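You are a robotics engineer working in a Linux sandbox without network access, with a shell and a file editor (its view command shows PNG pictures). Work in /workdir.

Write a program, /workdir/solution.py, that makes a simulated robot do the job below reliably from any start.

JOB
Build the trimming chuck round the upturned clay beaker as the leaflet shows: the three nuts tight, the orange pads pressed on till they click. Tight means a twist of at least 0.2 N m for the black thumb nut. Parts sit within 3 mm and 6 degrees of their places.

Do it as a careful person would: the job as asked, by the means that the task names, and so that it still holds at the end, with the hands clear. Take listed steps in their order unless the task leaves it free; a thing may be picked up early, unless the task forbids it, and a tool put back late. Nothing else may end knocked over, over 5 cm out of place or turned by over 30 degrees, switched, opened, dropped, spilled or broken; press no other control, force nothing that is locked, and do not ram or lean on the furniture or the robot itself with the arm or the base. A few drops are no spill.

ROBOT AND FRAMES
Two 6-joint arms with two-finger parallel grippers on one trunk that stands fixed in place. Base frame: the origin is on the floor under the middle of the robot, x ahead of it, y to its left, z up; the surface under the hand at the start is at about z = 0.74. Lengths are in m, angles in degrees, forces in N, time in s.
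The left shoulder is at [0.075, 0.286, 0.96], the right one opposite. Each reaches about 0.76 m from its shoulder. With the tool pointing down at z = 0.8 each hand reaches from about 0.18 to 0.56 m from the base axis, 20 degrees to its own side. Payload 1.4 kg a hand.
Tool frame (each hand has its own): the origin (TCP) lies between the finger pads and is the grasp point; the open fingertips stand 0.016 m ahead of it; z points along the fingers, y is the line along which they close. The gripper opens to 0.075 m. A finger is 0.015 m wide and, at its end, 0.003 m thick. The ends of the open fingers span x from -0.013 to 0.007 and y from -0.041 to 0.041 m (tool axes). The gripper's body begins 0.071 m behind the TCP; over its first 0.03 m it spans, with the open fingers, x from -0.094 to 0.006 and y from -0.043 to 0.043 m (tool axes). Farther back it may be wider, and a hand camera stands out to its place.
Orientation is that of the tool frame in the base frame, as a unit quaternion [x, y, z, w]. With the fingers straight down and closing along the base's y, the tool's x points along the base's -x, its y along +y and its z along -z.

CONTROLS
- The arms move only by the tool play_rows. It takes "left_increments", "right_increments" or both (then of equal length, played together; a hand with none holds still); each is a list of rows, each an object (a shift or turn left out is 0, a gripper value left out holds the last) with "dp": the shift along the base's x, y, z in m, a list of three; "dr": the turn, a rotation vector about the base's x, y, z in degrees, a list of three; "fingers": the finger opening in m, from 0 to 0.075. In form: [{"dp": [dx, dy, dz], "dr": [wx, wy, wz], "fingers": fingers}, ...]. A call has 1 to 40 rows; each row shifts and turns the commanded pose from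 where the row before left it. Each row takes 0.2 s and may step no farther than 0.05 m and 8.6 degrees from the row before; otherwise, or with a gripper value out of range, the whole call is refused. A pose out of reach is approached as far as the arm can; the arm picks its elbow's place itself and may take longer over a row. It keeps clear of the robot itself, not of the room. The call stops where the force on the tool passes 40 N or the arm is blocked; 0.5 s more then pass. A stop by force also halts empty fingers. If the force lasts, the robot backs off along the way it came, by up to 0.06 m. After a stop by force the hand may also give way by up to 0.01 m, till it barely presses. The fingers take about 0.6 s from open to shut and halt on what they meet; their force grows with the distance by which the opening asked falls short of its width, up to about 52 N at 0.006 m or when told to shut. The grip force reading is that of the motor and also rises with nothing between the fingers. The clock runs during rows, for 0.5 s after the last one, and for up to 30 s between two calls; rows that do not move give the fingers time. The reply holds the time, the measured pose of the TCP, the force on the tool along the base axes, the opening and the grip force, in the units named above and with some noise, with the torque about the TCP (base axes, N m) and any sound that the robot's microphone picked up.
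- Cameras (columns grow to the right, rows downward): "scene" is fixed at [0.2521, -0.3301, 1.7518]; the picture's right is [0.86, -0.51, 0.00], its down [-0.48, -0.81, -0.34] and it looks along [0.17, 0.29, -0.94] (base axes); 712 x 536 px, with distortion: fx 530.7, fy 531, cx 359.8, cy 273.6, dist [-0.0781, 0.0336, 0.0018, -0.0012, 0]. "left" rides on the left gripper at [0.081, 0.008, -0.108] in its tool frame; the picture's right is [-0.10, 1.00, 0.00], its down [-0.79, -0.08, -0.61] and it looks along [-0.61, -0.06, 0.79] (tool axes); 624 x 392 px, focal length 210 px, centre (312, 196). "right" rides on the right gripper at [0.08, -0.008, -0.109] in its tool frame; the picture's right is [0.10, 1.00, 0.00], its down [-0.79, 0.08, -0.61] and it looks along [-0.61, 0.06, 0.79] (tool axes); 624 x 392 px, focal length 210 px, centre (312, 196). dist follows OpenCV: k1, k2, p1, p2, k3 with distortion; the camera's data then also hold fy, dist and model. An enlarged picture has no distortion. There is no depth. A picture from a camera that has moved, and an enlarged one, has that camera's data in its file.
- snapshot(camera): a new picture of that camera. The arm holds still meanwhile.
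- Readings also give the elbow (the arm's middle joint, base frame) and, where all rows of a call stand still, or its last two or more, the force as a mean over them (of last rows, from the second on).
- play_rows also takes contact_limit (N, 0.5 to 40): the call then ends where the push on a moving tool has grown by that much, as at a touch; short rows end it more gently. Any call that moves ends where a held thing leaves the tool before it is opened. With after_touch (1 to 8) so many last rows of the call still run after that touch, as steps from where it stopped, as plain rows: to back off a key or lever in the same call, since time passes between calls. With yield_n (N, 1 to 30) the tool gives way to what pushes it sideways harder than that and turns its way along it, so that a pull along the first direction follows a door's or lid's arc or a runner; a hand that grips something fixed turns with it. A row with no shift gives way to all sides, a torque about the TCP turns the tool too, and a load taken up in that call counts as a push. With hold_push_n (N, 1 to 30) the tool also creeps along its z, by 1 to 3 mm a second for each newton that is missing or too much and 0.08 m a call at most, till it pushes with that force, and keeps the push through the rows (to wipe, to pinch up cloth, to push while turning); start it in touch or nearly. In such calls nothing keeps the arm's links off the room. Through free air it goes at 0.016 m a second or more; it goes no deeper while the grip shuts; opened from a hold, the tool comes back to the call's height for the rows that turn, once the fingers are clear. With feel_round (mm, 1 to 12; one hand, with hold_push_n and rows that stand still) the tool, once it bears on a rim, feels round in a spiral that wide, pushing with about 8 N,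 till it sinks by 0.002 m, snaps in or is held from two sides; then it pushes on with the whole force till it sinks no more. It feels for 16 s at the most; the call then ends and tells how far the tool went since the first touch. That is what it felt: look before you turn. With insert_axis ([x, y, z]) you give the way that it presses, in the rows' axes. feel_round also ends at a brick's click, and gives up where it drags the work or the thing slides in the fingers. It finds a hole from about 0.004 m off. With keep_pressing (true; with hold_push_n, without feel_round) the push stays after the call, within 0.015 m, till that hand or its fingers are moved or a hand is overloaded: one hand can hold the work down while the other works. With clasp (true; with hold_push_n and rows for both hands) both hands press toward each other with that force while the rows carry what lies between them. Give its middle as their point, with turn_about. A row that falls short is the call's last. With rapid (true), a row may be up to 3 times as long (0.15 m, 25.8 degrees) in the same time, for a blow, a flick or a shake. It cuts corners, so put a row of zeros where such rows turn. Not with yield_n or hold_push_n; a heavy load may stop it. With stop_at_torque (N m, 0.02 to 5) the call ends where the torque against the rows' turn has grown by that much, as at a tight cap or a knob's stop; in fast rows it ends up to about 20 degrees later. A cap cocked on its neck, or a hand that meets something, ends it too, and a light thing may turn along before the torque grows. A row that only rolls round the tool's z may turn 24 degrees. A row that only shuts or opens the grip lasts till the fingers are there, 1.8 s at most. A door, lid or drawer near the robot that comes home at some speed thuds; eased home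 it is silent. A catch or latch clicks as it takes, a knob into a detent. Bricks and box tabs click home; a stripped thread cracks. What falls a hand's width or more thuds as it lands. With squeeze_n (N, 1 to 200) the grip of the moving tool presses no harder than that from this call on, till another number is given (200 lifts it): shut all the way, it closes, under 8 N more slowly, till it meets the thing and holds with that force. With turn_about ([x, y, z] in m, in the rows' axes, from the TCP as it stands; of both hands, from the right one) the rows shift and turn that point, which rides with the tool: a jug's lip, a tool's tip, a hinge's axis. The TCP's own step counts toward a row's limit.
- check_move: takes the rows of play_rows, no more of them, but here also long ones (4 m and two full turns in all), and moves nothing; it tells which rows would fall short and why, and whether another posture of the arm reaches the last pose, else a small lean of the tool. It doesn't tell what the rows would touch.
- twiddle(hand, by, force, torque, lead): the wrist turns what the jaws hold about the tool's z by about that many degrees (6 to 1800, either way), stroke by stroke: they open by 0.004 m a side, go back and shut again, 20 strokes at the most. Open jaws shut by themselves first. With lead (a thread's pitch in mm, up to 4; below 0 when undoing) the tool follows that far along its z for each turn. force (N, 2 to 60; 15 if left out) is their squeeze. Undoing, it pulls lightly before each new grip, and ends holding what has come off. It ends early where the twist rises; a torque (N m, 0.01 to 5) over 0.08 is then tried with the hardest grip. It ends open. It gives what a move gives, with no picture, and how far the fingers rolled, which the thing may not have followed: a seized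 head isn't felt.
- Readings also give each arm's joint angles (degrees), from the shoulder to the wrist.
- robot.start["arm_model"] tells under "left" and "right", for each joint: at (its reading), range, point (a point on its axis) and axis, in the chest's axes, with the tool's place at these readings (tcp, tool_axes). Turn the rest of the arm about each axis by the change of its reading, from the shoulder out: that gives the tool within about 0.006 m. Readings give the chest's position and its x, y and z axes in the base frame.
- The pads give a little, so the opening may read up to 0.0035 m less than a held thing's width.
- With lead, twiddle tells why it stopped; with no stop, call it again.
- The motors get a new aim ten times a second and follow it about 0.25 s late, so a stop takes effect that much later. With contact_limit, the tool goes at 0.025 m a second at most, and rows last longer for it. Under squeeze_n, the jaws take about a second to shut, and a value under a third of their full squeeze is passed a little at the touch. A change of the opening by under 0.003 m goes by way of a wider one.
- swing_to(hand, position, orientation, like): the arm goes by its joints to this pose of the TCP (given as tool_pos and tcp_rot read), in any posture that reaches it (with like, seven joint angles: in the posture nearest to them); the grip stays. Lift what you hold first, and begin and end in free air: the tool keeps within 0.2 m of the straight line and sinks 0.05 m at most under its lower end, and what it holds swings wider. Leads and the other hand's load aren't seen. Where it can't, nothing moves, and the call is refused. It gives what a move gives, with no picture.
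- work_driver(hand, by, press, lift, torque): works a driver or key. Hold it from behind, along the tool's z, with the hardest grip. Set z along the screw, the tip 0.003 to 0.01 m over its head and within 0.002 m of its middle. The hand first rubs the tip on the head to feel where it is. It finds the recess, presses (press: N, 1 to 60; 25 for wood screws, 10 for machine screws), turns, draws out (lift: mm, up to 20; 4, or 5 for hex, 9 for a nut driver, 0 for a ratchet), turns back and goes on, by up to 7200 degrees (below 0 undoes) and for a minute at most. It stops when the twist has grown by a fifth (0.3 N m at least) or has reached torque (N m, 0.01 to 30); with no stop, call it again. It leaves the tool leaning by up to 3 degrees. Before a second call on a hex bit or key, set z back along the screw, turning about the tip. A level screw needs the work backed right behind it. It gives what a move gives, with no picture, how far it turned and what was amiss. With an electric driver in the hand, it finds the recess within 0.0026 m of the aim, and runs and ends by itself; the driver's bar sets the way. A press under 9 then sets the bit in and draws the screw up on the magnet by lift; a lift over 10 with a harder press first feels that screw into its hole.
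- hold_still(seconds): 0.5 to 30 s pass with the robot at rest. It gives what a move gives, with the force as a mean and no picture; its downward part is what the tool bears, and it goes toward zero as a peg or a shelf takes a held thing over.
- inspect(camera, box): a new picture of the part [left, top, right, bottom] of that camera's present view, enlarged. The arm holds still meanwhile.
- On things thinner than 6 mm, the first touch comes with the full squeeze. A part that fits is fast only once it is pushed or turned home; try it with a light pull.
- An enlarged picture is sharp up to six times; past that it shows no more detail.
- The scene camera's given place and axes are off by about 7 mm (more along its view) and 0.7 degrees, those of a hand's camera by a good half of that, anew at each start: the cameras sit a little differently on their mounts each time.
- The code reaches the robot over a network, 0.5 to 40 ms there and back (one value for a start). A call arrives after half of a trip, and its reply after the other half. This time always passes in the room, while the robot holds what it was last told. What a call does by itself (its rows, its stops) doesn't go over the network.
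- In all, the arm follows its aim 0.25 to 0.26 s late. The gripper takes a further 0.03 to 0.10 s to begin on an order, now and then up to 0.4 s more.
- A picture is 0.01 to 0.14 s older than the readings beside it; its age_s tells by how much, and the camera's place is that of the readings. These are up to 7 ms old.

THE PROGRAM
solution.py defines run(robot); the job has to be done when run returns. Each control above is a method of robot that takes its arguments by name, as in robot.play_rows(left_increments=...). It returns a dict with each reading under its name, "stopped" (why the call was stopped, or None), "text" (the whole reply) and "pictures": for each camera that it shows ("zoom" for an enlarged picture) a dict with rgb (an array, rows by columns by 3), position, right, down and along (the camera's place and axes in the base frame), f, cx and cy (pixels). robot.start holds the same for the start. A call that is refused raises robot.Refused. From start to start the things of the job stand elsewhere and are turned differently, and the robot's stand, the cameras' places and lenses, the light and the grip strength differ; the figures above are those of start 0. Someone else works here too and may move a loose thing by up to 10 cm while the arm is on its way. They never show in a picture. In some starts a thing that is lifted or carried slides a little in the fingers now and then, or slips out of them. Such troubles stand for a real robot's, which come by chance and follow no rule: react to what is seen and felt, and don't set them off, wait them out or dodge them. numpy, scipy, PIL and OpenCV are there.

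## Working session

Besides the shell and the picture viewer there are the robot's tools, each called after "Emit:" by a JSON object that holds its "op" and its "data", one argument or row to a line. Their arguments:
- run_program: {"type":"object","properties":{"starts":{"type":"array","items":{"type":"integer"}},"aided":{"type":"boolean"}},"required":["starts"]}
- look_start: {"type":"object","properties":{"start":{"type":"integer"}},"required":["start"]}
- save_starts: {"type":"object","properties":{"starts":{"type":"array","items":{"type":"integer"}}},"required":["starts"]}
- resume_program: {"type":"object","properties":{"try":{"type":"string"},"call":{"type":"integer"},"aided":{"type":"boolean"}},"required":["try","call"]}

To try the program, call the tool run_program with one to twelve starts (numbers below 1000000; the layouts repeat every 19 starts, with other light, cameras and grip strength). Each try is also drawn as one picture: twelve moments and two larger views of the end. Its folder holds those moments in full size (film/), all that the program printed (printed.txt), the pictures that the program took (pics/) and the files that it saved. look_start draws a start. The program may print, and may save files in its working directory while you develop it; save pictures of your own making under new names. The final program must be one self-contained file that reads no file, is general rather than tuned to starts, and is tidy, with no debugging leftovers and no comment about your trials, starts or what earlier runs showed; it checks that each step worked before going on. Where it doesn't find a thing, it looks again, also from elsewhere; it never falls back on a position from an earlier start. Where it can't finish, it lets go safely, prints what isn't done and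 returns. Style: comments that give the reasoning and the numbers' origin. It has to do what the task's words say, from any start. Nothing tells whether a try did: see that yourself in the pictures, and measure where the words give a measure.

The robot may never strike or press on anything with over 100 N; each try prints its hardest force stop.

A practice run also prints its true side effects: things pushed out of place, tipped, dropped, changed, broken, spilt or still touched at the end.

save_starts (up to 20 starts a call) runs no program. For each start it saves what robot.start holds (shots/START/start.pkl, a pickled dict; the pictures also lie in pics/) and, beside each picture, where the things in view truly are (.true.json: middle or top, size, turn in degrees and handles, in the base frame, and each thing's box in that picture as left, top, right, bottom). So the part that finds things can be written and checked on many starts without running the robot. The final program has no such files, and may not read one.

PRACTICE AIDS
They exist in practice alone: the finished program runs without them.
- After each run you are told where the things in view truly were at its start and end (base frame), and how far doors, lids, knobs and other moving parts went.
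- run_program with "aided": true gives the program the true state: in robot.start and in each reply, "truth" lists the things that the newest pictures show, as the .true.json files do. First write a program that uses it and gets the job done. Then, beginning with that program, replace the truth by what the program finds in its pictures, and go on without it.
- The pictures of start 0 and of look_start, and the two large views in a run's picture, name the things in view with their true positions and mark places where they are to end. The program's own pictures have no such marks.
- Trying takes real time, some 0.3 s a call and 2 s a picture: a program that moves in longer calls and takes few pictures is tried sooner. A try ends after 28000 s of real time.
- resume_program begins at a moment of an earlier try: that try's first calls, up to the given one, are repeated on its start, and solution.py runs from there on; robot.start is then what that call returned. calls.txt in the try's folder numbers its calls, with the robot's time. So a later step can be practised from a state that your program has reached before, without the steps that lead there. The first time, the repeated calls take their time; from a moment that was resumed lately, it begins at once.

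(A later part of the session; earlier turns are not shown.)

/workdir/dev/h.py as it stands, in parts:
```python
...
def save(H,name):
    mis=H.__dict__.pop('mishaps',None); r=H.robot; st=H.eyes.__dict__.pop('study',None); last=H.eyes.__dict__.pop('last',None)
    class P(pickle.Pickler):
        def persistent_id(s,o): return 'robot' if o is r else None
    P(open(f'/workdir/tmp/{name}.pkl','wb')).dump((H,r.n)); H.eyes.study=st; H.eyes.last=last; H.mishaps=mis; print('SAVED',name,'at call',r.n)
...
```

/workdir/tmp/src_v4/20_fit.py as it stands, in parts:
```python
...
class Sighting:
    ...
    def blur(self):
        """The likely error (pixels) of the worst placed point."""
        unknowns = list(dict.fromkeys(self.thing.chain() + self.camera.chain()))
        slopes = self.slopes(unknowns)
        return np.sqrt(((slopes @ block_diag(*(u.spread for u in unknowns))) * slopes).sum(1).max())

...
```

View /workdir/runs/061_start405/film.png

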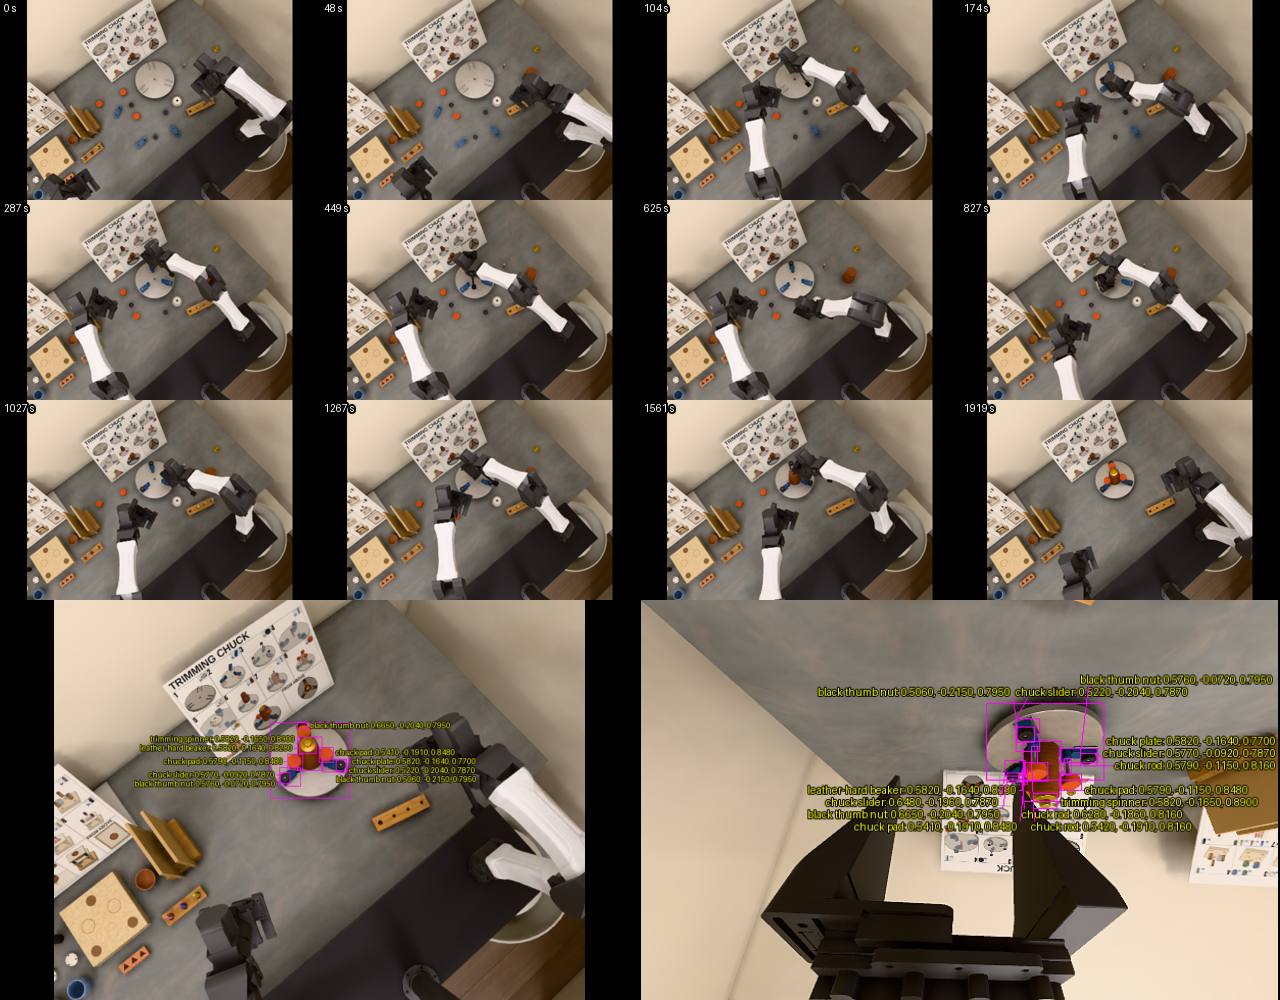

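```bash
cd /workdir; ls runs/061_start405/film; python - <<'E'
import glob, numpy as np
from PIL import Image
for s in range(400,410):
    fs=sorted(glob.glob(f'runs/061_start{s}/film/*'))
    print(s,len(fs),fs[-3:], Image.open(fs[-1]).size)
E
cat runs/061_start405/printed.txt | tail -5
```

```text
00_0s.png
01_48s.png
02_104s.png
03_174s.png
04_287s.png
05_449s.png
06_625s.png
07_827s.png
08_1027s.png
09_1267s.png
10_1561s.png
11_1919s.png
400 12 ['runs/061_start400/film/09_1417s.png', 'runs/061_start400/film/10_1747s.png', 'runs/061_start400/film/11_2087s.png'] (640, 400)
401 12 ['runs/061_start401/film/09_1265s.png', 'runs/061_start401/film/10_1557s.png', 'runs/061_start401/film/11_1905s.png'] (640, 400)
402 12 ['runs/061_start402/film/09_1604s.png', 'runs/061_start402/film/10_2084s.png', 'runs/061_start402/film/11_2470s.png'] (640, 400)
403 12 ['runs/061_start403/film/09_1211s.png', 'runs/061_start403/film/10_1497s.png', 'runs/061_start403/film/11_1759s.png'] (640, 400)
404 12 ['runs/061_start404/film/09_1330s.png', 'runs/061_start404/film/10_1655s.png', 'runs/061_start404/film/11_1934s.png'] (640, 400)
405 12 ['runs/061_start405/film/09_1267s.png', 'runs/061_start405/film/10_1561s.png', 'runs/061_start405/film/11_1919s.png'] (640, 400)
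406 12 ['runs/061_start406/film/09_1351s.png', 'runs/061_start406/film/10_1583s.png', 'runs/061_start406/film/11_1923s.png'] (640, 400)
407 12 ['runs/061_start407/film/09_1362s.png', 'runs/061_start407/film/10_1695s.png', 'runs/061_start407/film/11_1997s.png'] (640, 400)
408 12 ['runs/061_start408/film/09_1231s.png', 'runs/061_start408/film/10_1482s.png', 'runs/061_start408/film/11_1817s.png'] (640, 400)
409 12 ['runs/061_start409/film/09_1286s.png', 'runs/061_start409/film/10_1584s.png', 'runs/061_start409/film/11_1867s.png'] (640, 400)
The chuck is built: the nuts are tight and the pads have clicked.
```

```bash
cd /workdir; cat > tmp/ends.py <<'E'
import glob, sys, numpy as np, cv2
from PIL import Image, ImageDraw
run=sys.argv[1]; ss=list(map(int,sys.argv[2:]))
tiles=[]
for s in ss:
    f=sorted(glob.glob(f'runs/{run}_start{s}/film/*'))[-1]
    im=Image.open(f).convert('RGB'); a=np.array(im)
    hsv=cv2.cvtColor(a,cv2.COLOR_RGB2HSV).astype(int)
    org=((hsv[...,0]<12)&(hsv[...,1]>170)&(hsv[...,2]>150)).astype(np.float32)
    blu=((hsv[...,0]>95)&(hsv[...,0]<125)&(hsv[...,1]>90)).astype(np.float32)
    so=cv2.blur(org,(45,45))*cv2.blur(blu,(71,71))
    y,x=np.unravel_index(so.argmax(),so.shape)
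    t=im.crop((x-60,y-60,x+60,y+60)).resize((360,360),Image.LANCZOS)
    ImageDraw.Draw(t).text((4,4),str(s),fill=(255,255,0))
    tiles.append(t)
W=Image.new('RGB',(360*4,360*((len(tiles)+3)//4)))
for i,t in enumerate(tiles): W.paste(t,(360*(i%4),360*(i//4)))
W.save(f'tmp/ends_{run}.png')
E
python tmp/ends.py 061 400 401 402 403 404 405 406 407 408 409
```

```text
(no output)
```

View /workdir/tmp/ends_061.png

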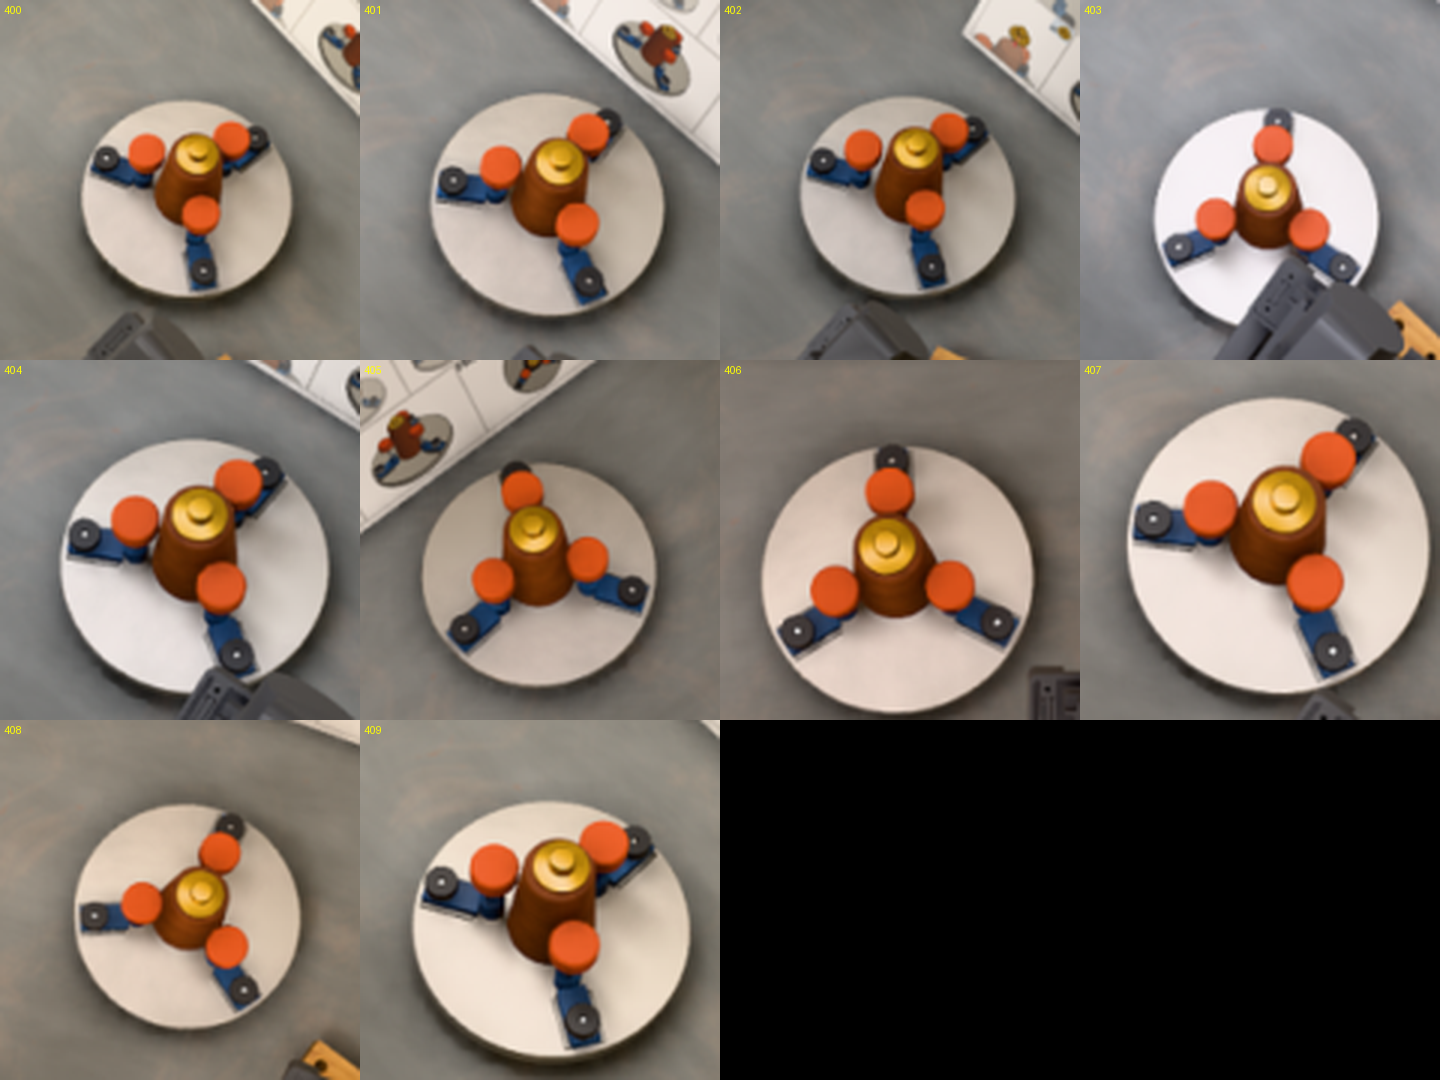

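Emit:
{"op": "run_program", "data": {
  "starts": [410,411,412,413,414,415,416,417,418],
  "aided": false
}}

```text
start 410: the program ran to its end; ended at 1908 s after 1158 calls; force stops 0; side effects: none; picture: runs/062_start410/film.png
truly, at the start (base frame, m): chuck plate middle [0.529, -0.159, 0.77], turned -93.0 degrees; centre pin middle [0.391, -0.333, 0.763], turned -113.0 degrees; centring cone middle [0.325, -0.485, 0.752], turned -57.0 degrees; leather-hard beaker middle [0.585, -0.535, 0.792], turned -40.0 degrees; trimming spinner middle [0.301, -0.268, 0.749], turned -81.0 degrees; chuck slider middle [0.307, -0.128, 0.751], turned -133.0 degrees; chuck rod middle [0.455, -0.384, 0.781], turned -99.0 degrees; chuck slider middle [0.51, 0.097, 0.751], turned 101.0 degrees; chuck rod middle [0.447, -0.428, 0.781], turned -99.0 degrees; chuck slider middle [0.298, 0.047, 0.751], turned 157.0 degrees; chuck rod middle [0.44, -0.471, 0.781], turned -99.0 degrees; black thumb nut middle [0.308, -0.046, 0.747], turned 174.0 degrees; chuck pad middle [0.54, 0.171, 0.749], turned 88.0 degrees; black thumb nut middle [0.475, 0.007, 0.747], turned 40.0 degrees; chuck pad middle [0.606, 0.1, 0.749], turned -87.0 degrees; black thumb nut middle [0.377, 0.015, 0.747], turned 153.0 degrees
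truly, at the end (base frame, m): chuck plate middle [0.53, -0.159, 0.77], turned -94.0 degrees; leather-hard beaker middle [0.53, -0.161, 0.828], turned 5.0 degrees; trimming spinner middle [0.529, -0.16, 0.89], turned -106.0 degrees; chuck slider middle [0.489, -0.22, 0.787], turned -124.0 degrees; chuck rod middle [0.507, -0.115, 0.816], turned -61.0 degrees; chuck slider middle [0.602, -0.163, 0.787], turned -4.0 degrees; chuck rod middle [0.501, -0.201, 0.816], turned -34.0 degrees; chuck slider middle [0.497, -0.094, 0.787], turned 116.0 degrees; black thumb nut middle [0.489, -0.077, 0.795], turned 92.0 degrees; chuck pad middle [0.58, -0.162, 0.848], turned 13.0 degrees; black thumb nut middle [0.479, -0.236, 0.795], turned -22.0 degrees; chuck pad middle [0.507, -0.115, 0.848], turned -123.0 degrees; black thumb nut middle [0.621, -0.165, 0.795], turned 68.0 degrees; chuck pad middle [0.501, -0.201, 0.848], turned 45.0 degrees; rod block middle [0.451, -0.406, 0.752], turned -99.0 degrees; witness cone middle [0.482, 0.315, 0.764], turned -82.0 degrees
The chuck is built: the nuts are tight and the pads have clicked.

start 411: the program ran to its end; ended at 2017 s after 1207 calls; force stops 0; side effects: none; picture: runs/062_start411/film.png
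truly, at the start (base frame, m): chuck plate middle [0.593, -0.106, 0.77], turned -94.0 degrees; centre pin middle [0.756, -0.365, 0.763], turned 96.0 degrees; centring cone middle [0.643, -0.313, 0.752], turned -16.0 degrees; leather-hard beaker middle [0.417, -0.452, 0.792], turned -7.0 degrees; trimming spinner middle [0.642, -0.476, 0.749], turned 17.0 degrees; chuck slider middle [0.685, 0.236, 0.751], turned -179.0 degrees; chuck rod middle [0.384, -0.248, 0.781], turned -124.0 degrees; chuck slider middle [0.324, 0.023, 0.751], turned 74.0 degrees; chuck rod middle [0.359, -0.284, 0.781], turned -124.0 degrees; chuck slider middle [0.352, 0.183, 0.751], turned 112.0 degrees; chuck rod middle [0.335, -0.321, 0.781], turned -124.0 degrees; black thumb nut middle [0.555, -0.297, 0.747], turned -134.0 degrees; chuck pad middle [0.432, 0.054, 0.749], turned 123.0 degrees; black thumb nut middle [0.427, -0.039, 0.747], turned 103.0 degrees; chuck pad middle [0.627, 0.072, 0.749], turned -81.0 degrees; black thumb nut middle [0.368, 0.257, 0.747], turned 0.0 degrees
truly, at the end (base frame, m): chuck plate middle [0.592, -0.106, 0.77], turned -94.0 degrees; leather-hard beaker middle [0.593, -0.106, 0.828], turned 33.0 degrees; trimming spinner middle [0.593, -0.106, 0.89], turned 52.0 degrees; chuck slider middle [0.552, -0.166, 0.787], turned -124.0 degrees; chuck rod middle [0.643, -0.109, 0.816], turned -14.0 degrees; chuck slider middle [0.665, -0.11, 0.787], turned -4.0 degrees; chuck rod middle [0.571, -0.062, 0.816], turned -119.0 degrees; chuck slider middle [0.561, -0.041, 0.787], turned 116.0 degrees; chuck rod middle [0.565, -0.147, 0.816], turned -115.0 degrees; black thumb nut middle [0.552, -0.023, 0.795], turned -163.0 degrees; chuck pad middle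 [0.643, -0.109, 0.848], turned 77.0 degrees; black thumb nut middle [0.684, -0.112, 0.795], turned 48.0 degrees; chuck pad middle [0.565, -0.147, 0.848], turned -56.0 degrees; black thumb nut middle [0.541, -0.182, 0.795], turned -122.0 degrees; chuck pad middle [0.571, -0.062, 0.848], turned 125.0 degrees; rod block middle [0.372, -0.266, 0.752], turned -124.0 degrees
The chuck is built: the nuts are tight and the pads have clicked.

start 412: the program ran to its end; ended at 2128 s after 1364 calls; force stops 0; side effects: none; picture: runs/062_start412/film.png
truly, at the start (base frame, m): chuck plate middle [0.572, -0.12, 0.77], turned -89.0 degrees; centre pin middle [0.52, -0.34, 0.763], turned 6.0 degrees; centring cone middle [0.324, -0.16, 0.752], turned 128.0 degrees; leather-hard beaker middle [0.716, -0.382, 0.792], turned -78.0 degrees; trimming spinner middle [0.362, -0.434, 0.749], turned 81.0 degrees; chuck slider middle [0.269, 0.072, 0.751], turned -86.0 degrees; chuck rod middle [0.475, -0.318, 0.781], turned -90.0 degrees; chuck slider middle [0.648, 0.177, 0.751], turned 53.0 degrees; chuck rod middle [0.475, -0.362, 0.781], turned -90.0 degrees; chuck slider middle [0.411, 0.154, 0.751], turned 137.0 degrees; chuck rod middle [0.475, -0.406, 0.781], turned -90.0 degrees; black thumb nut middle [0.388, 0.062, 0.747], turned -99.0 degrees; chuck pad middle [0.362, -0.06, 0.749], turned 39.0 degrees; black thumb nut middle [0.444, 0.031, 0.747], turned 83.0 degrees; chuck pad middle [0.669, 0.058, 0.749], turned -148.0 degrees; black thumb nut middle [0.563, 0.148, 0.747], turned 105.0 degrees
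truly, at the end (base frame, m): chuck plate middle [0.572, -0.12, 0.77], turned -89.0 degrees; centre pin middle [0.573, -0.119, 0.785], turned 26.0 degrees; centring cone middle [0.573, -0.119, 0.788], turned 138.0 degrees; leather-hard beaker middle [0.574, -0.12, 0.828], turned -54.0 degrees; trimming spinner middle [0.573, -0.12, 0.89], turned 131.0 degrees; chuck slider middle [0.534, -0.057, 0.787], turned 121.0 degrees; chuck slider middle [0.537, -0.184, 0.787], turned -119.0 degrees; chuck rod middle [0.547, -0.077, 0.816], turned -59.0 degrees; chuck slider middle [0.645, -0.118, 0.787], turned 1.0 degrees; chuck rod middle [0.548, -0.164, 0.816], turned -20.0 degrees; black thumb nut middle [0.664, -0.118, 0.795], turned -168.0 degrees; chuck pad middle [0.623, -0.119, 0.848], turned -12.0 degrees; black thumb nut middle [0.525, -0.041, 0.795], turned 0.0 degrees; chuck pad middle [0.548, -0.164, 0.848], turned -148.0 degrees; black thumb nut middle [0.528, -0.2, 0.795], turned 8.0 degrees; chuck pad middle [0.547, -0.077, 0.848], turned -120.0 degrees
The chuck is built: the nuts are tight and the pads have clicked.

start 413: the program ran to its end; ended at 1903 s after 1177 calls; force stops 0; side effects: none; picture: runs/062_start413/film.png
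truly, at the start (base frame, m): chuck plate middle [0.536, -0.113, 0.77], turned -91.0 degrees; centre pin middle [0.583, -0.259, 0.763], turned -143.0 degrees; centring cone middle [0.52, -0.307, 0.752], turned -90.0 degrees; leather-hard beaker middle [0.538, -0.414, 0.792], turned 78.0 degrees; trimming spinner middle [0.651, -0.277, 0.749], turned 141.0 degrees; chuck slider middle [0.488, 0.155, 0.751], turned -178.0 degrees; chuck rod middle [0.372, -0.25, 0.781], turned -89.0 degrees; chuck slider middle [0.416, 0.034, 0.751], turned -1.0 degrees; chuck rod middle [0.373, -0.294, 0.781], turned -89.0 degrees; chuck slider middle [0.278, 0.073, 0.751], turned -170.0 degrees; chuck rod middle [0.374, -0.338, 0.781], turned -89.0 degrees; black thumb nut middle [0.358, -0.071, 0.747], turned -64.0 degrees; chuck pad middle [0.71, 0.151, 0.749], turned 109.0 degrees; black thumb nut middle [0.673, 0.039, 0.747], turned -155.0 degrees; chuck pad middle [0.489, 0.071, 0.749], turned -105.0 degrees; black thumb nut middle [0.341, 0.161, 0.747], turned -114.0 degrees
truly, at the end (base frame, m): chuck plate middle [0.536, -0.113, 0.77], turned -91.0 degrees; centre pin middle [0.536, -0.113, 0.785], turned -128.0 degrees; centring cone middle [0.535, -0.113, 0.788], turned 10.0 degrees; leather-hard beaker middle [0.536, -0.113, 0.828], turned 114.0 degrees; trimming spinner middle [0.536, -0.113, 0.89], turned 161.0 degrees; chuck slider middle [0.498, -0.174, 0.787], turned -121.0 degrees; chuck slider middle [0.609, -0.114, 0.787], turned -1.0 degrees; chuck rod middle [0.512, -0.068, 0.816], turned -58.0 degrees; chuck slider middle [0.501, -0.048, 0.787], turned 118.0 degrees; chuck rod middle [0.51, -0.154, 0.816], turned -28.0 degrees; black thumb nut middle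 [0.491, -0.032, 0.795], turned -119.0 degrees; chuck pad middle [0.51, -0.154, 0.848], turned 89.0 degrees; black thumb nut middle [0.488, -0.191, 0.795], turned 144.0 degrees; chuck pad middle [0.587, -0.113, 0.848], turned -146.0 degrees; black thumb nut middle [0.628, -0.115, 0.795], turned 162.0 degrees; chuck pad middle [0.512, -0.068, 0.848], turned -44.0 degrees
The chuck is built: the nuts are tight and the pads have clicked.

start 414: the program ran to its end; ended at 1998 s after 1183 calls; force stops 0; side effects: none; picture: runs/062_start414/film.png
truly, at the start (base frame, m): chuck plate middle [0.513, -0.115, 0.77], turned -90.0 degrees; centre pin middle [0.62, -0.441, 0.763], turned -91.0 degrees; centring cone middle [0.553, -0.391, 0.752], turned 126.0 degrees; leather-hard beaker middle [0.283, -0.204, 0.792], turned -113.0 degrees; trimming spinner middle [0.517, -0.301, 0.749], turned 47.0 degrees; chuck slider middle [0.538, 0.213, 0.751], turned 161.0 degrees; chuck rod middle [0.431, -0.306, 0.781], turned -89.0 degrees; chuck slider middle [0.569, 0.119, 0.751], turned 37.0 degrees; chuck rod middle [0.432, -0.35, 0.781], turned -89.0 degrees; chuck slider middle [0.324, 0.154, 0.751], turned -45.0 degrees; chuck rod middle [0.433, -0.394, 0.781], turned -89.0 degrees; black thumb nut middle [0.304, -0.022, 0.747], turned 35.0 degrees; chuck pad middle [0.319, -0.112, 0.749], turned 64.0 degrees; black thumb nut middle [0.421, 0.049, 0.747], turned -151.0 degrees; chuck pad middle [0.666, -0.016, 0.749], turned -59.0 degrees; black thumb nut middle [0.756, 0.166, 0.747], turned 17.0 degrees
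truly, at the end (base frame, m): chuck plate middle [0.513, -0.115, 0.77], turned -90.0 degrees; centre pin middle [0.513, -0.115, 0.785], turned -51.0 degrees; centring cone middle [0.513, -0.115, 0.788], turned 135.0 degrees; leather-hard beaker middle [0.512, -0.115, 0.828], turned -114.0 degrees; trimming spinner middle [0.513, -0.115, 0.89], turned 67.0 degrees; chuck slider middle [0.586, -0.115, 0.787], turned 0.0 degrees; chuck rod middle [0.563, -0.115, 0.816], turned -84.0 degrees; chuck slider middle [0.476, -0.178, 0.787], turned -120.0 degrees; chuck rod middle [0.489, -0.072, 0.816], turned -53.0 degrees; chuck slider middle [0.477, -0.052, 0.787], turned 120.0 degrees; chuck rod middle [0.488, -0.158, 0.816], turned -19.0 degrees; black thumb nut middle [0.467, -0.035, 0.795], turned -21.0 degrees; chuck pad middle [0.563, -0.115, 0.848], turned 28.0 degrees; black thumb nut middle [0.605, -0.115, 0.795], turned 156.0 degrees; chuck pad middle [0.488, -0.158, 0.848], turned -59.0 degrees; black thumb nut middle [0.467, -0.195, 0.795], turned -91.0 degrees
The chuck is built: the nuts are tight and the pads have clicked.

start 415: the program ran to its end; ended at 1814 s after 1096 calls; force stops 0; side effects: none; picture: runs/062_start415/film.png
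truly, at the start (base frame, m): chuck plate middle [0.585, -0.265, 0.77], turned 88.0 degrees; centre pin middle [0.442, -0.193, 0.763], turned -85.0 degrees; centring cone middle [0.323, -0.542, 0.752], turned 165.0 degrees; leather-hard beaker middle [0.567, -0.494, 0.792], turned 92.0 degrees; trimming spinner middle [0.325, -0.444, 0.749], turned 172.0 degrees; chuck slider middle [0.517, 0.017, 0.751], turned -107.0 degrees; chuck rod middle [0.425, -0.418, 0.781], turned -90.0 degrees; chuck slider middle [0.45, -0.075, 0.751], turned 130.0 degrees; chuck rod middle [0.425, -0.462, 0.781], turned -90.0 degrees; chuck slider middle [0.234, -0.024, 0.751], turned -30.0 degrees; chuck rod middle [0.425, -0.506, 0.781], turned -90.0 degrees; black thumb nut middle [0.365, -0.28, 0.747], turned -106.0 degrees; chuck pad middle [0.637, 0.057, 0.749], turned -95.0 degrees; black thumb nut middle [0.371, 0.151, 0.747], turned 145.0 degrees; chuck pad middle [0.346, -0.142, 0.749], turned -140.0 degrees; black thumb nut middle [0.443, 0.008, 0.747], turned 91.0 degrees
truly, at the end (base frame, m): chuck plate middle [0.585, -0.265, 0.77], turned 88.0 degrees; centre pin middle [0.585, -0.265, 0.785], turned -96.0 degrees; leather-hard beaker middle [0.586, -0.265, 0.828], turned 118.0 degrees; trimming spinner middle [0.586, -0.265, 0.89], turned -143.0 degrees; chuck slider middle [0.619, -0.329, 0.787], turned -62.0 degrees; chuck rod middle [0.611, -0.222, 0.816], turned -101.0 degrees; chuck slider middle [0.623, -0.203, 0.787], turned 59.0 degrees; chuck rod middle [0.609, -0.309, 0.816], turned -28.0 degrees; chuck slider middle [0.512, -0.262, 0.787], turned 178.0 degrees; chuck rod middle [0.535, -0.263, 0.816], turned -60.0 degrees; black thumb nut middle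 [0.493, -0.262, 0.795], turned -137.0 degrees; chuck pad middle [0.535, -0.263, 0.848], turned -125.0 degrees; black thumb nut middle [0.633, -0.186, 0.795], turned 61.0 degrees; chuck pad middle [0.611, -0.222, 0.848], turned -110.0 degrees; black thumb nut middle [0.628, -0.346, 0.795], turned 7.0 degrees; chuck pad middle [0.609, -0.309, 0.848], turned 35.0 degrees
The chuck is built: the nuts are tight and the pads have clicked.

start 416: the program ran to its end; ended at 1381 s after 986 calls; force stops 4, the hardest at 40 N; side effects: none; picture: runs/062_start416/film.png
truly, at the start (base frame, m): chuck plate middle [0.624, -0.154, 0.77], turned 90.0 degrees; centre pin middle [0.423, -0.143, 0.763], turned -115.0 degrees; centring cone middle [0.482, -0.49, 0.752], turned 44.0 degrees; leather-hard beaker middle [0.306, -0.252, 0.792], turned 59.0 degrees; trimming spinner middle [0.699, -0.332, 0.749], turned -21.0 degrees; chuck slider middle [0.371, 0.202, 0.751], turned 143.0 degrees; chuck rod middle [0.475, -0.263, 0.781], turned -89.0 degrees; chuck slider middle [0.691, 0.018, 0.751], turned -73.0 degrees; chuck rod middle [0.475, -0.307, 0.781], turned -89.0 degrees; chuck slider middle [0.42, 0.01, 0.751], turned -90.0 degrees; chuck rod middle [0.476, -0.351, 0.781], turned -89.0 degrees; black thumb nut middle [0.586, 0.179, 0.747], turned 152.0 degrees; chuck pad middle [0.619, 0.099, 0.749], turned 59.0 degrees; black thumb nut middle [0.271, 0.013, 0.747], turned -12.0 degrees; chuck pad middle [0.616, 0.011, 0.749], turned -150.0 degrees; black thumb nut middle [0.541, 0.075, 0.747], turned -44.0 degrees
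truly, at the end (base frame, m): chuck plate middle [0.624, -0.153, 0.77], turned 90.0 degrees; centre pin middle [0.423, -0.143, 0.763], turned -115.0 degrees; centring cone middle [0.482, -0.49, 0.752], turned 44.0 degrees; leather-hard beaker middle [0.306, -0.252, 0.792], turned 59.0 degrees; trimming spinner middle [0.699, -0.332, 0.749], turned -21.0 degrees; chuck slider middle [0.661, -0.091, 0.787], turned 60.0 degrees; chuck rod middle [0.475, -0.263, 0.781], turned -89.0 degrees; chuck slider middle [0.551, -0.153, 0.787], turned 180.0 degrees; chuck rod middle [0.475, -0.307, 0.781], turned -89.0 degrees; chuck slider middle [0.66, -0.217, 0.787], turned -61.0 degrees; chuck rod middle [0.476, -0.351, 0.781], turned -89.0 degrees; black thumb nut middle [0.586, 0.179, 0.747], turned 152.0 degrees; chuck pad middle [0.619, 0.099, 0.749], turned 59.0 degrees; black thumb nut middle [0.688, -0.259, 0.747], turned -154.0 degrees; chuck pad middle [0.616, 0.011, 0.749], turned -150.0 degrees; black thumb nut middle [0.67, -0.074, 0.795], turned -104.0 degrees
Gave up at nut 3: the nut is not where it should be. Not done: nut 2, nut 3, pin, cone, beaker, rod 1, rod 2, rod 3, pad 1, pad 2, pad 3, spinner.

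start 417: the program ran to its end; ended at 2197 s after 1233 calls; force stops 0; side effects: none; picture: runs/062_start417/film.png
truly, at the start (base frame, m): chuck plate middle [0.575, -0.121, 0.77], turned -87.0 degrees; centre pin middle [0.295, -0.28, 0.763], turned -166.0 degrees; centring cone middle [0.746, -0.375, 0.752], turned -86.0 degrees; leather-hard beaker middle [0.494, -0.51, 0.792], turned -37.0 degrees; trimming spinner middle [0.74, -0.047, 0.749], turned 124.0 degrees; chuck slider middle [0.408, 0.252, 0.751], turned 87.0 degrees; chuck rod middle [0.469, -0.335, 0.781], turned -88.0 degrees; chuck slider middle [0.342, 0.073, 0.751], turned 53.0 degrees; chuck rod middle [0.471, -0.379, 0.781], turned -88.0 degrees; chuck slider middle [0.407, -0.175, 0.751], turned -169.0 degrees; chuck rod middle [0.473, -0.423, 0.781], turned -88.0 degrees; black thumb nut middle [0.595, 0.205, 0.747], turned -11.0 degrees; chuck pad middle [0.513, 0.098, 0.749], turned -159.0 degrees; black thumb nut middle [0.356, 0.171, 0.747], turned -62.0 degrees; chuck pad middle [0.627, 0.1, 0.749], turned -44.0 degrees; black thumb nut middle [0.582, 0.031, 0.747], turned -19.0 degrees
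truly, at the end (base frame, m): chuck plate middle [0.575, -0.121, 0.77], turned -88.0 degrees; centring cone middle [0.575, -0.121, 0.788], turned -14.0 degrees; leather-hard beaker middle [0.575, -0.121, 0.828], turned 58.0 degrees; trimming spinner middle [0.574, -0.121, 0.89], turned 123.0 degrees; chuck slider middle [0.541, -0.185, 0.787], turned -118.0 degrees; chuck rod middle [0.626, -0.119, 0.816], turned -78.0 degrees; chuck slider middle [0.648, -0.118, 0.787], turned 2.0 degrees; chuck rod middle [0.548, -0.079, 0.816], turned -53.0 degrees; chuck slider middle [0.535, -0.059, 0.787], turned 122.0 degrees; chuck rod middle [0.552, -0.165, 0.816], turned -8.0 degrees; black thumb nut middle [0.526, -0.043, 0.795], turned -87.0 degrees; chuck pad middle [0.548, -0.079, 0.848], turned 176.0 degrees; black thumb nut middle [0.667, -0.117, 0.795], turned -148.0 degrees; chuck pad middle [0.552, -0.165, 0.848], turned -24.0 degrees; black thumb nut middle [0.532, -0.202, 0.795], turned -41.0 degrees; chuck pad middle [0.626, -0.119, 0.848], turned -124.0 degrees
The chuck is built: the nuts are tight and the pads have clicked.

start 418: the program ran to its end; ended at 1903 s after 1139 calls; force stops 0; side effects: none; picture: runs/062_start418/film.png
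truly, at the start (base frame, m): chuck plate middle [0.513, -0.115, 0.77], turned -90.0 degrees; centre pin middle [0.598, -0.263, 0.763], turned 0.0 degrees; centring cone middle [0.519, -0.387, 0.752], turned 78.0 degrees; leather-hard beaker middle [0.29, -0.29, 0.792], turned 79.0 degrees; trimming spinner middle [0.656, -0.302, 0.749], turned 128.0 degrees; chuck slider middle [0.682, -0.15, 0.751], turned -37.0 degrees; chuck rod middle [0.421, -0.349, 0.781], turned -86.0 degrees; chuck slider middle [0.544, 0.112, 0.751], turned -133.0 degrees; chuck rod middle [0.424, -0.393, 0.781], turned -86.0 degrees; chuck slider middle [0.379, 0.211, 0.751], turned 5.0 degrees; chuck rod middle [0.427, -0.437, 0.781], turned -86.0 degrees; black thumb nut middle [0.467, 0.051, 0.747], turned 68.0 degrees; chuck pad middle [0.562, 0.186, 0.749], turned -111.0 degrees; black thumb nut middle [0.645, 0.127, 0.747], turned -64.0 degrees; chuck pad middle [0.276, -0.056, 0.749], turned -100.0 degrees; black thumb nut middle [0.367, -0.05, 0.747], turned 24.0 degrees
truly, at the end (base frame, m): chuck plate middle [0.513, -0.115, 0.77], turned -90.0 degrees; centre pin middle [0.513, -0.115, 0.785], turned 14.0 degrees; centring cone middle [0.512, -0.115, 0.788], turned 88.0 degrees; leather-hard beaker middle [0.512, -0.115, 0.828], turned 54.0 degrees; trimming spinner middle [0.512, -0.116, 0.89], turned 143.0 degrees; chuck slider middle [0.476, -0.177, 0.787], turned -120.0 degrees; chuck slider middle [0.476, -0.052, 0.787], turned 120.0 degrees; chuck rod middle [0.488, -0.157, 0.816], turned -12.0 degrees; chuck slider middle [0.586, -0.115, 0.787], turned -1.0 degrees; chuck rod middle [0.488, -0.071, 0.816], turned -35.0 degrees; black thumb nut middle [0.605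, -0.115, 0.795], turned 0.0 degrees; chuck pad middle [0.488, -0.071, 0.848], turned -151.0 degrees; black thumb nut middle [0.466, -0.194, 0.795], turned -139.0 degrees; chuck pad middle [0.563, -0.115, 0.848], turned -166.0 degrees; black thumb nut middle [0.467, -0.035, 0.795], turned -27.0 degrees; chuck pad middle [0.488, -0.157, 0.848], turned -75.0 degrees
The chuck is built: the nuts are tight and the pads have clicked.
```

View /workdir/runs/062_start416/film.png

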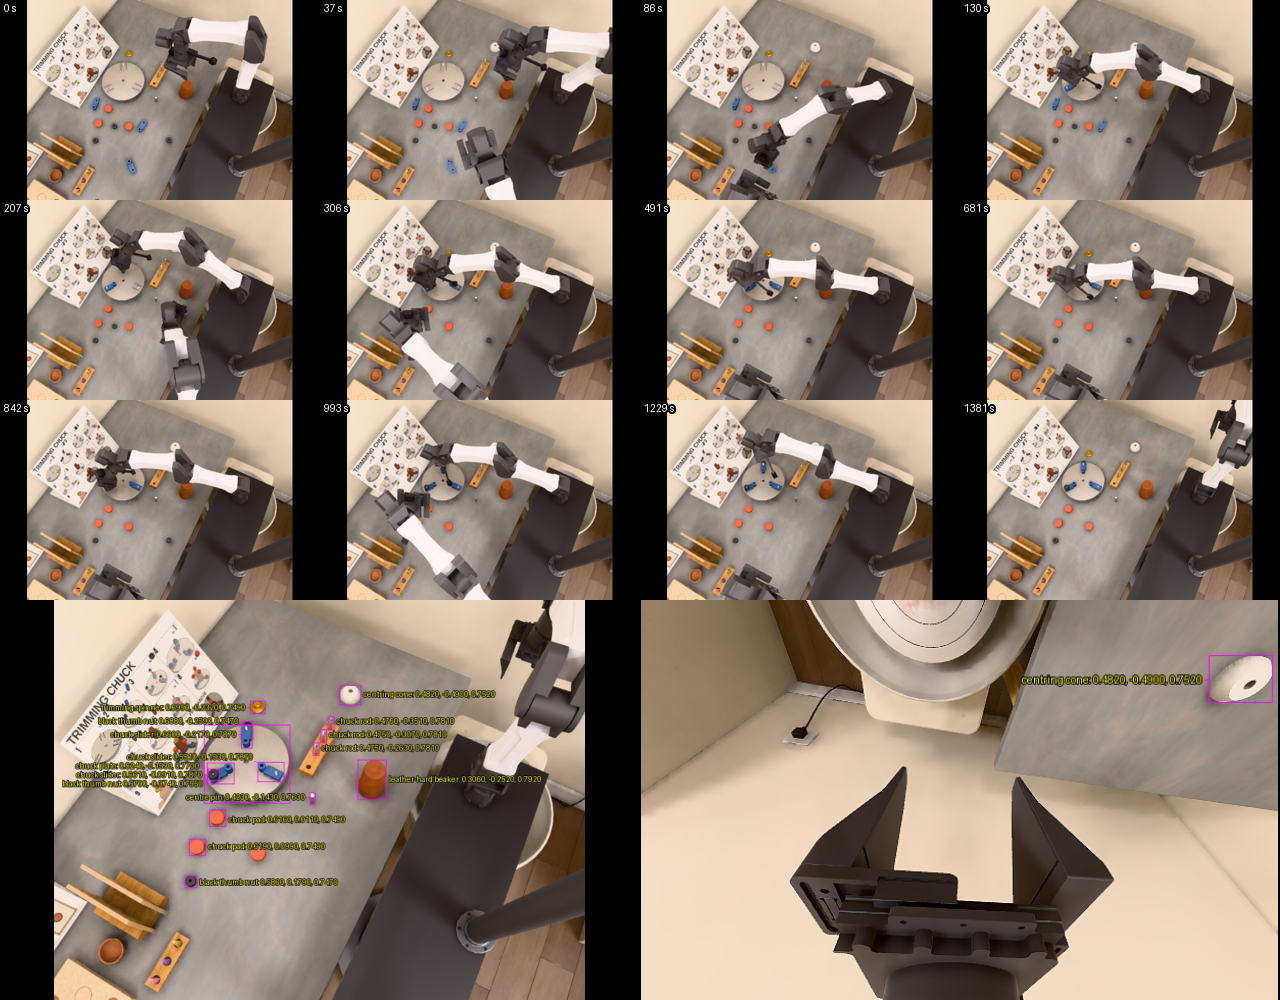

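```bash
cd /workdir; head -3 runs/062_start416/calls.txt; grep -n -i -E "stop|force" runs/062_start416/calls.txt | head -30; wc -l src/*; ls dev; ls runs/062_start416/pics | wc -l
```

```text
1 5.5 s play_rows
2 10.9 s play_rows
3 10.9 s inspect
   218 src/10_geom.py
   221 src/20_fit.py
   221 src/30_parts.py
   256 src/40_arm.py
   261 src/50_room.py
   185 src/60_eyes.py
   309 src/65_survey.py
   677 src/70_moves.py
   492 src/80_job.py
  2840 total
__pycache__
build.py
cal.py
cams.py
cl.py
cl2.py
ctx.sh
d1.py
dims.py
ed.py
h.py
h2.py
h3.py
head.txt
ins.py
kf.py
kin.py
kin0.py
ks.py
lib.py
m1.py
m2.py
m3.py
m4.py
m5.py
mont.py
pic.py
pl.py
rp.py
stub_ahead.py
stub_deaf.py
stub_drop.py
stub_full.py
stub_land.py
stub_notight.py
stub_res.py
stub_survey.py
sv.py
t1.py
t10.py
t2.py
t3.py
t4.py
t5.py
t6.py
t7.py
t8.py
t9.py
tb.py
tcpz.py
x.py
1114
```

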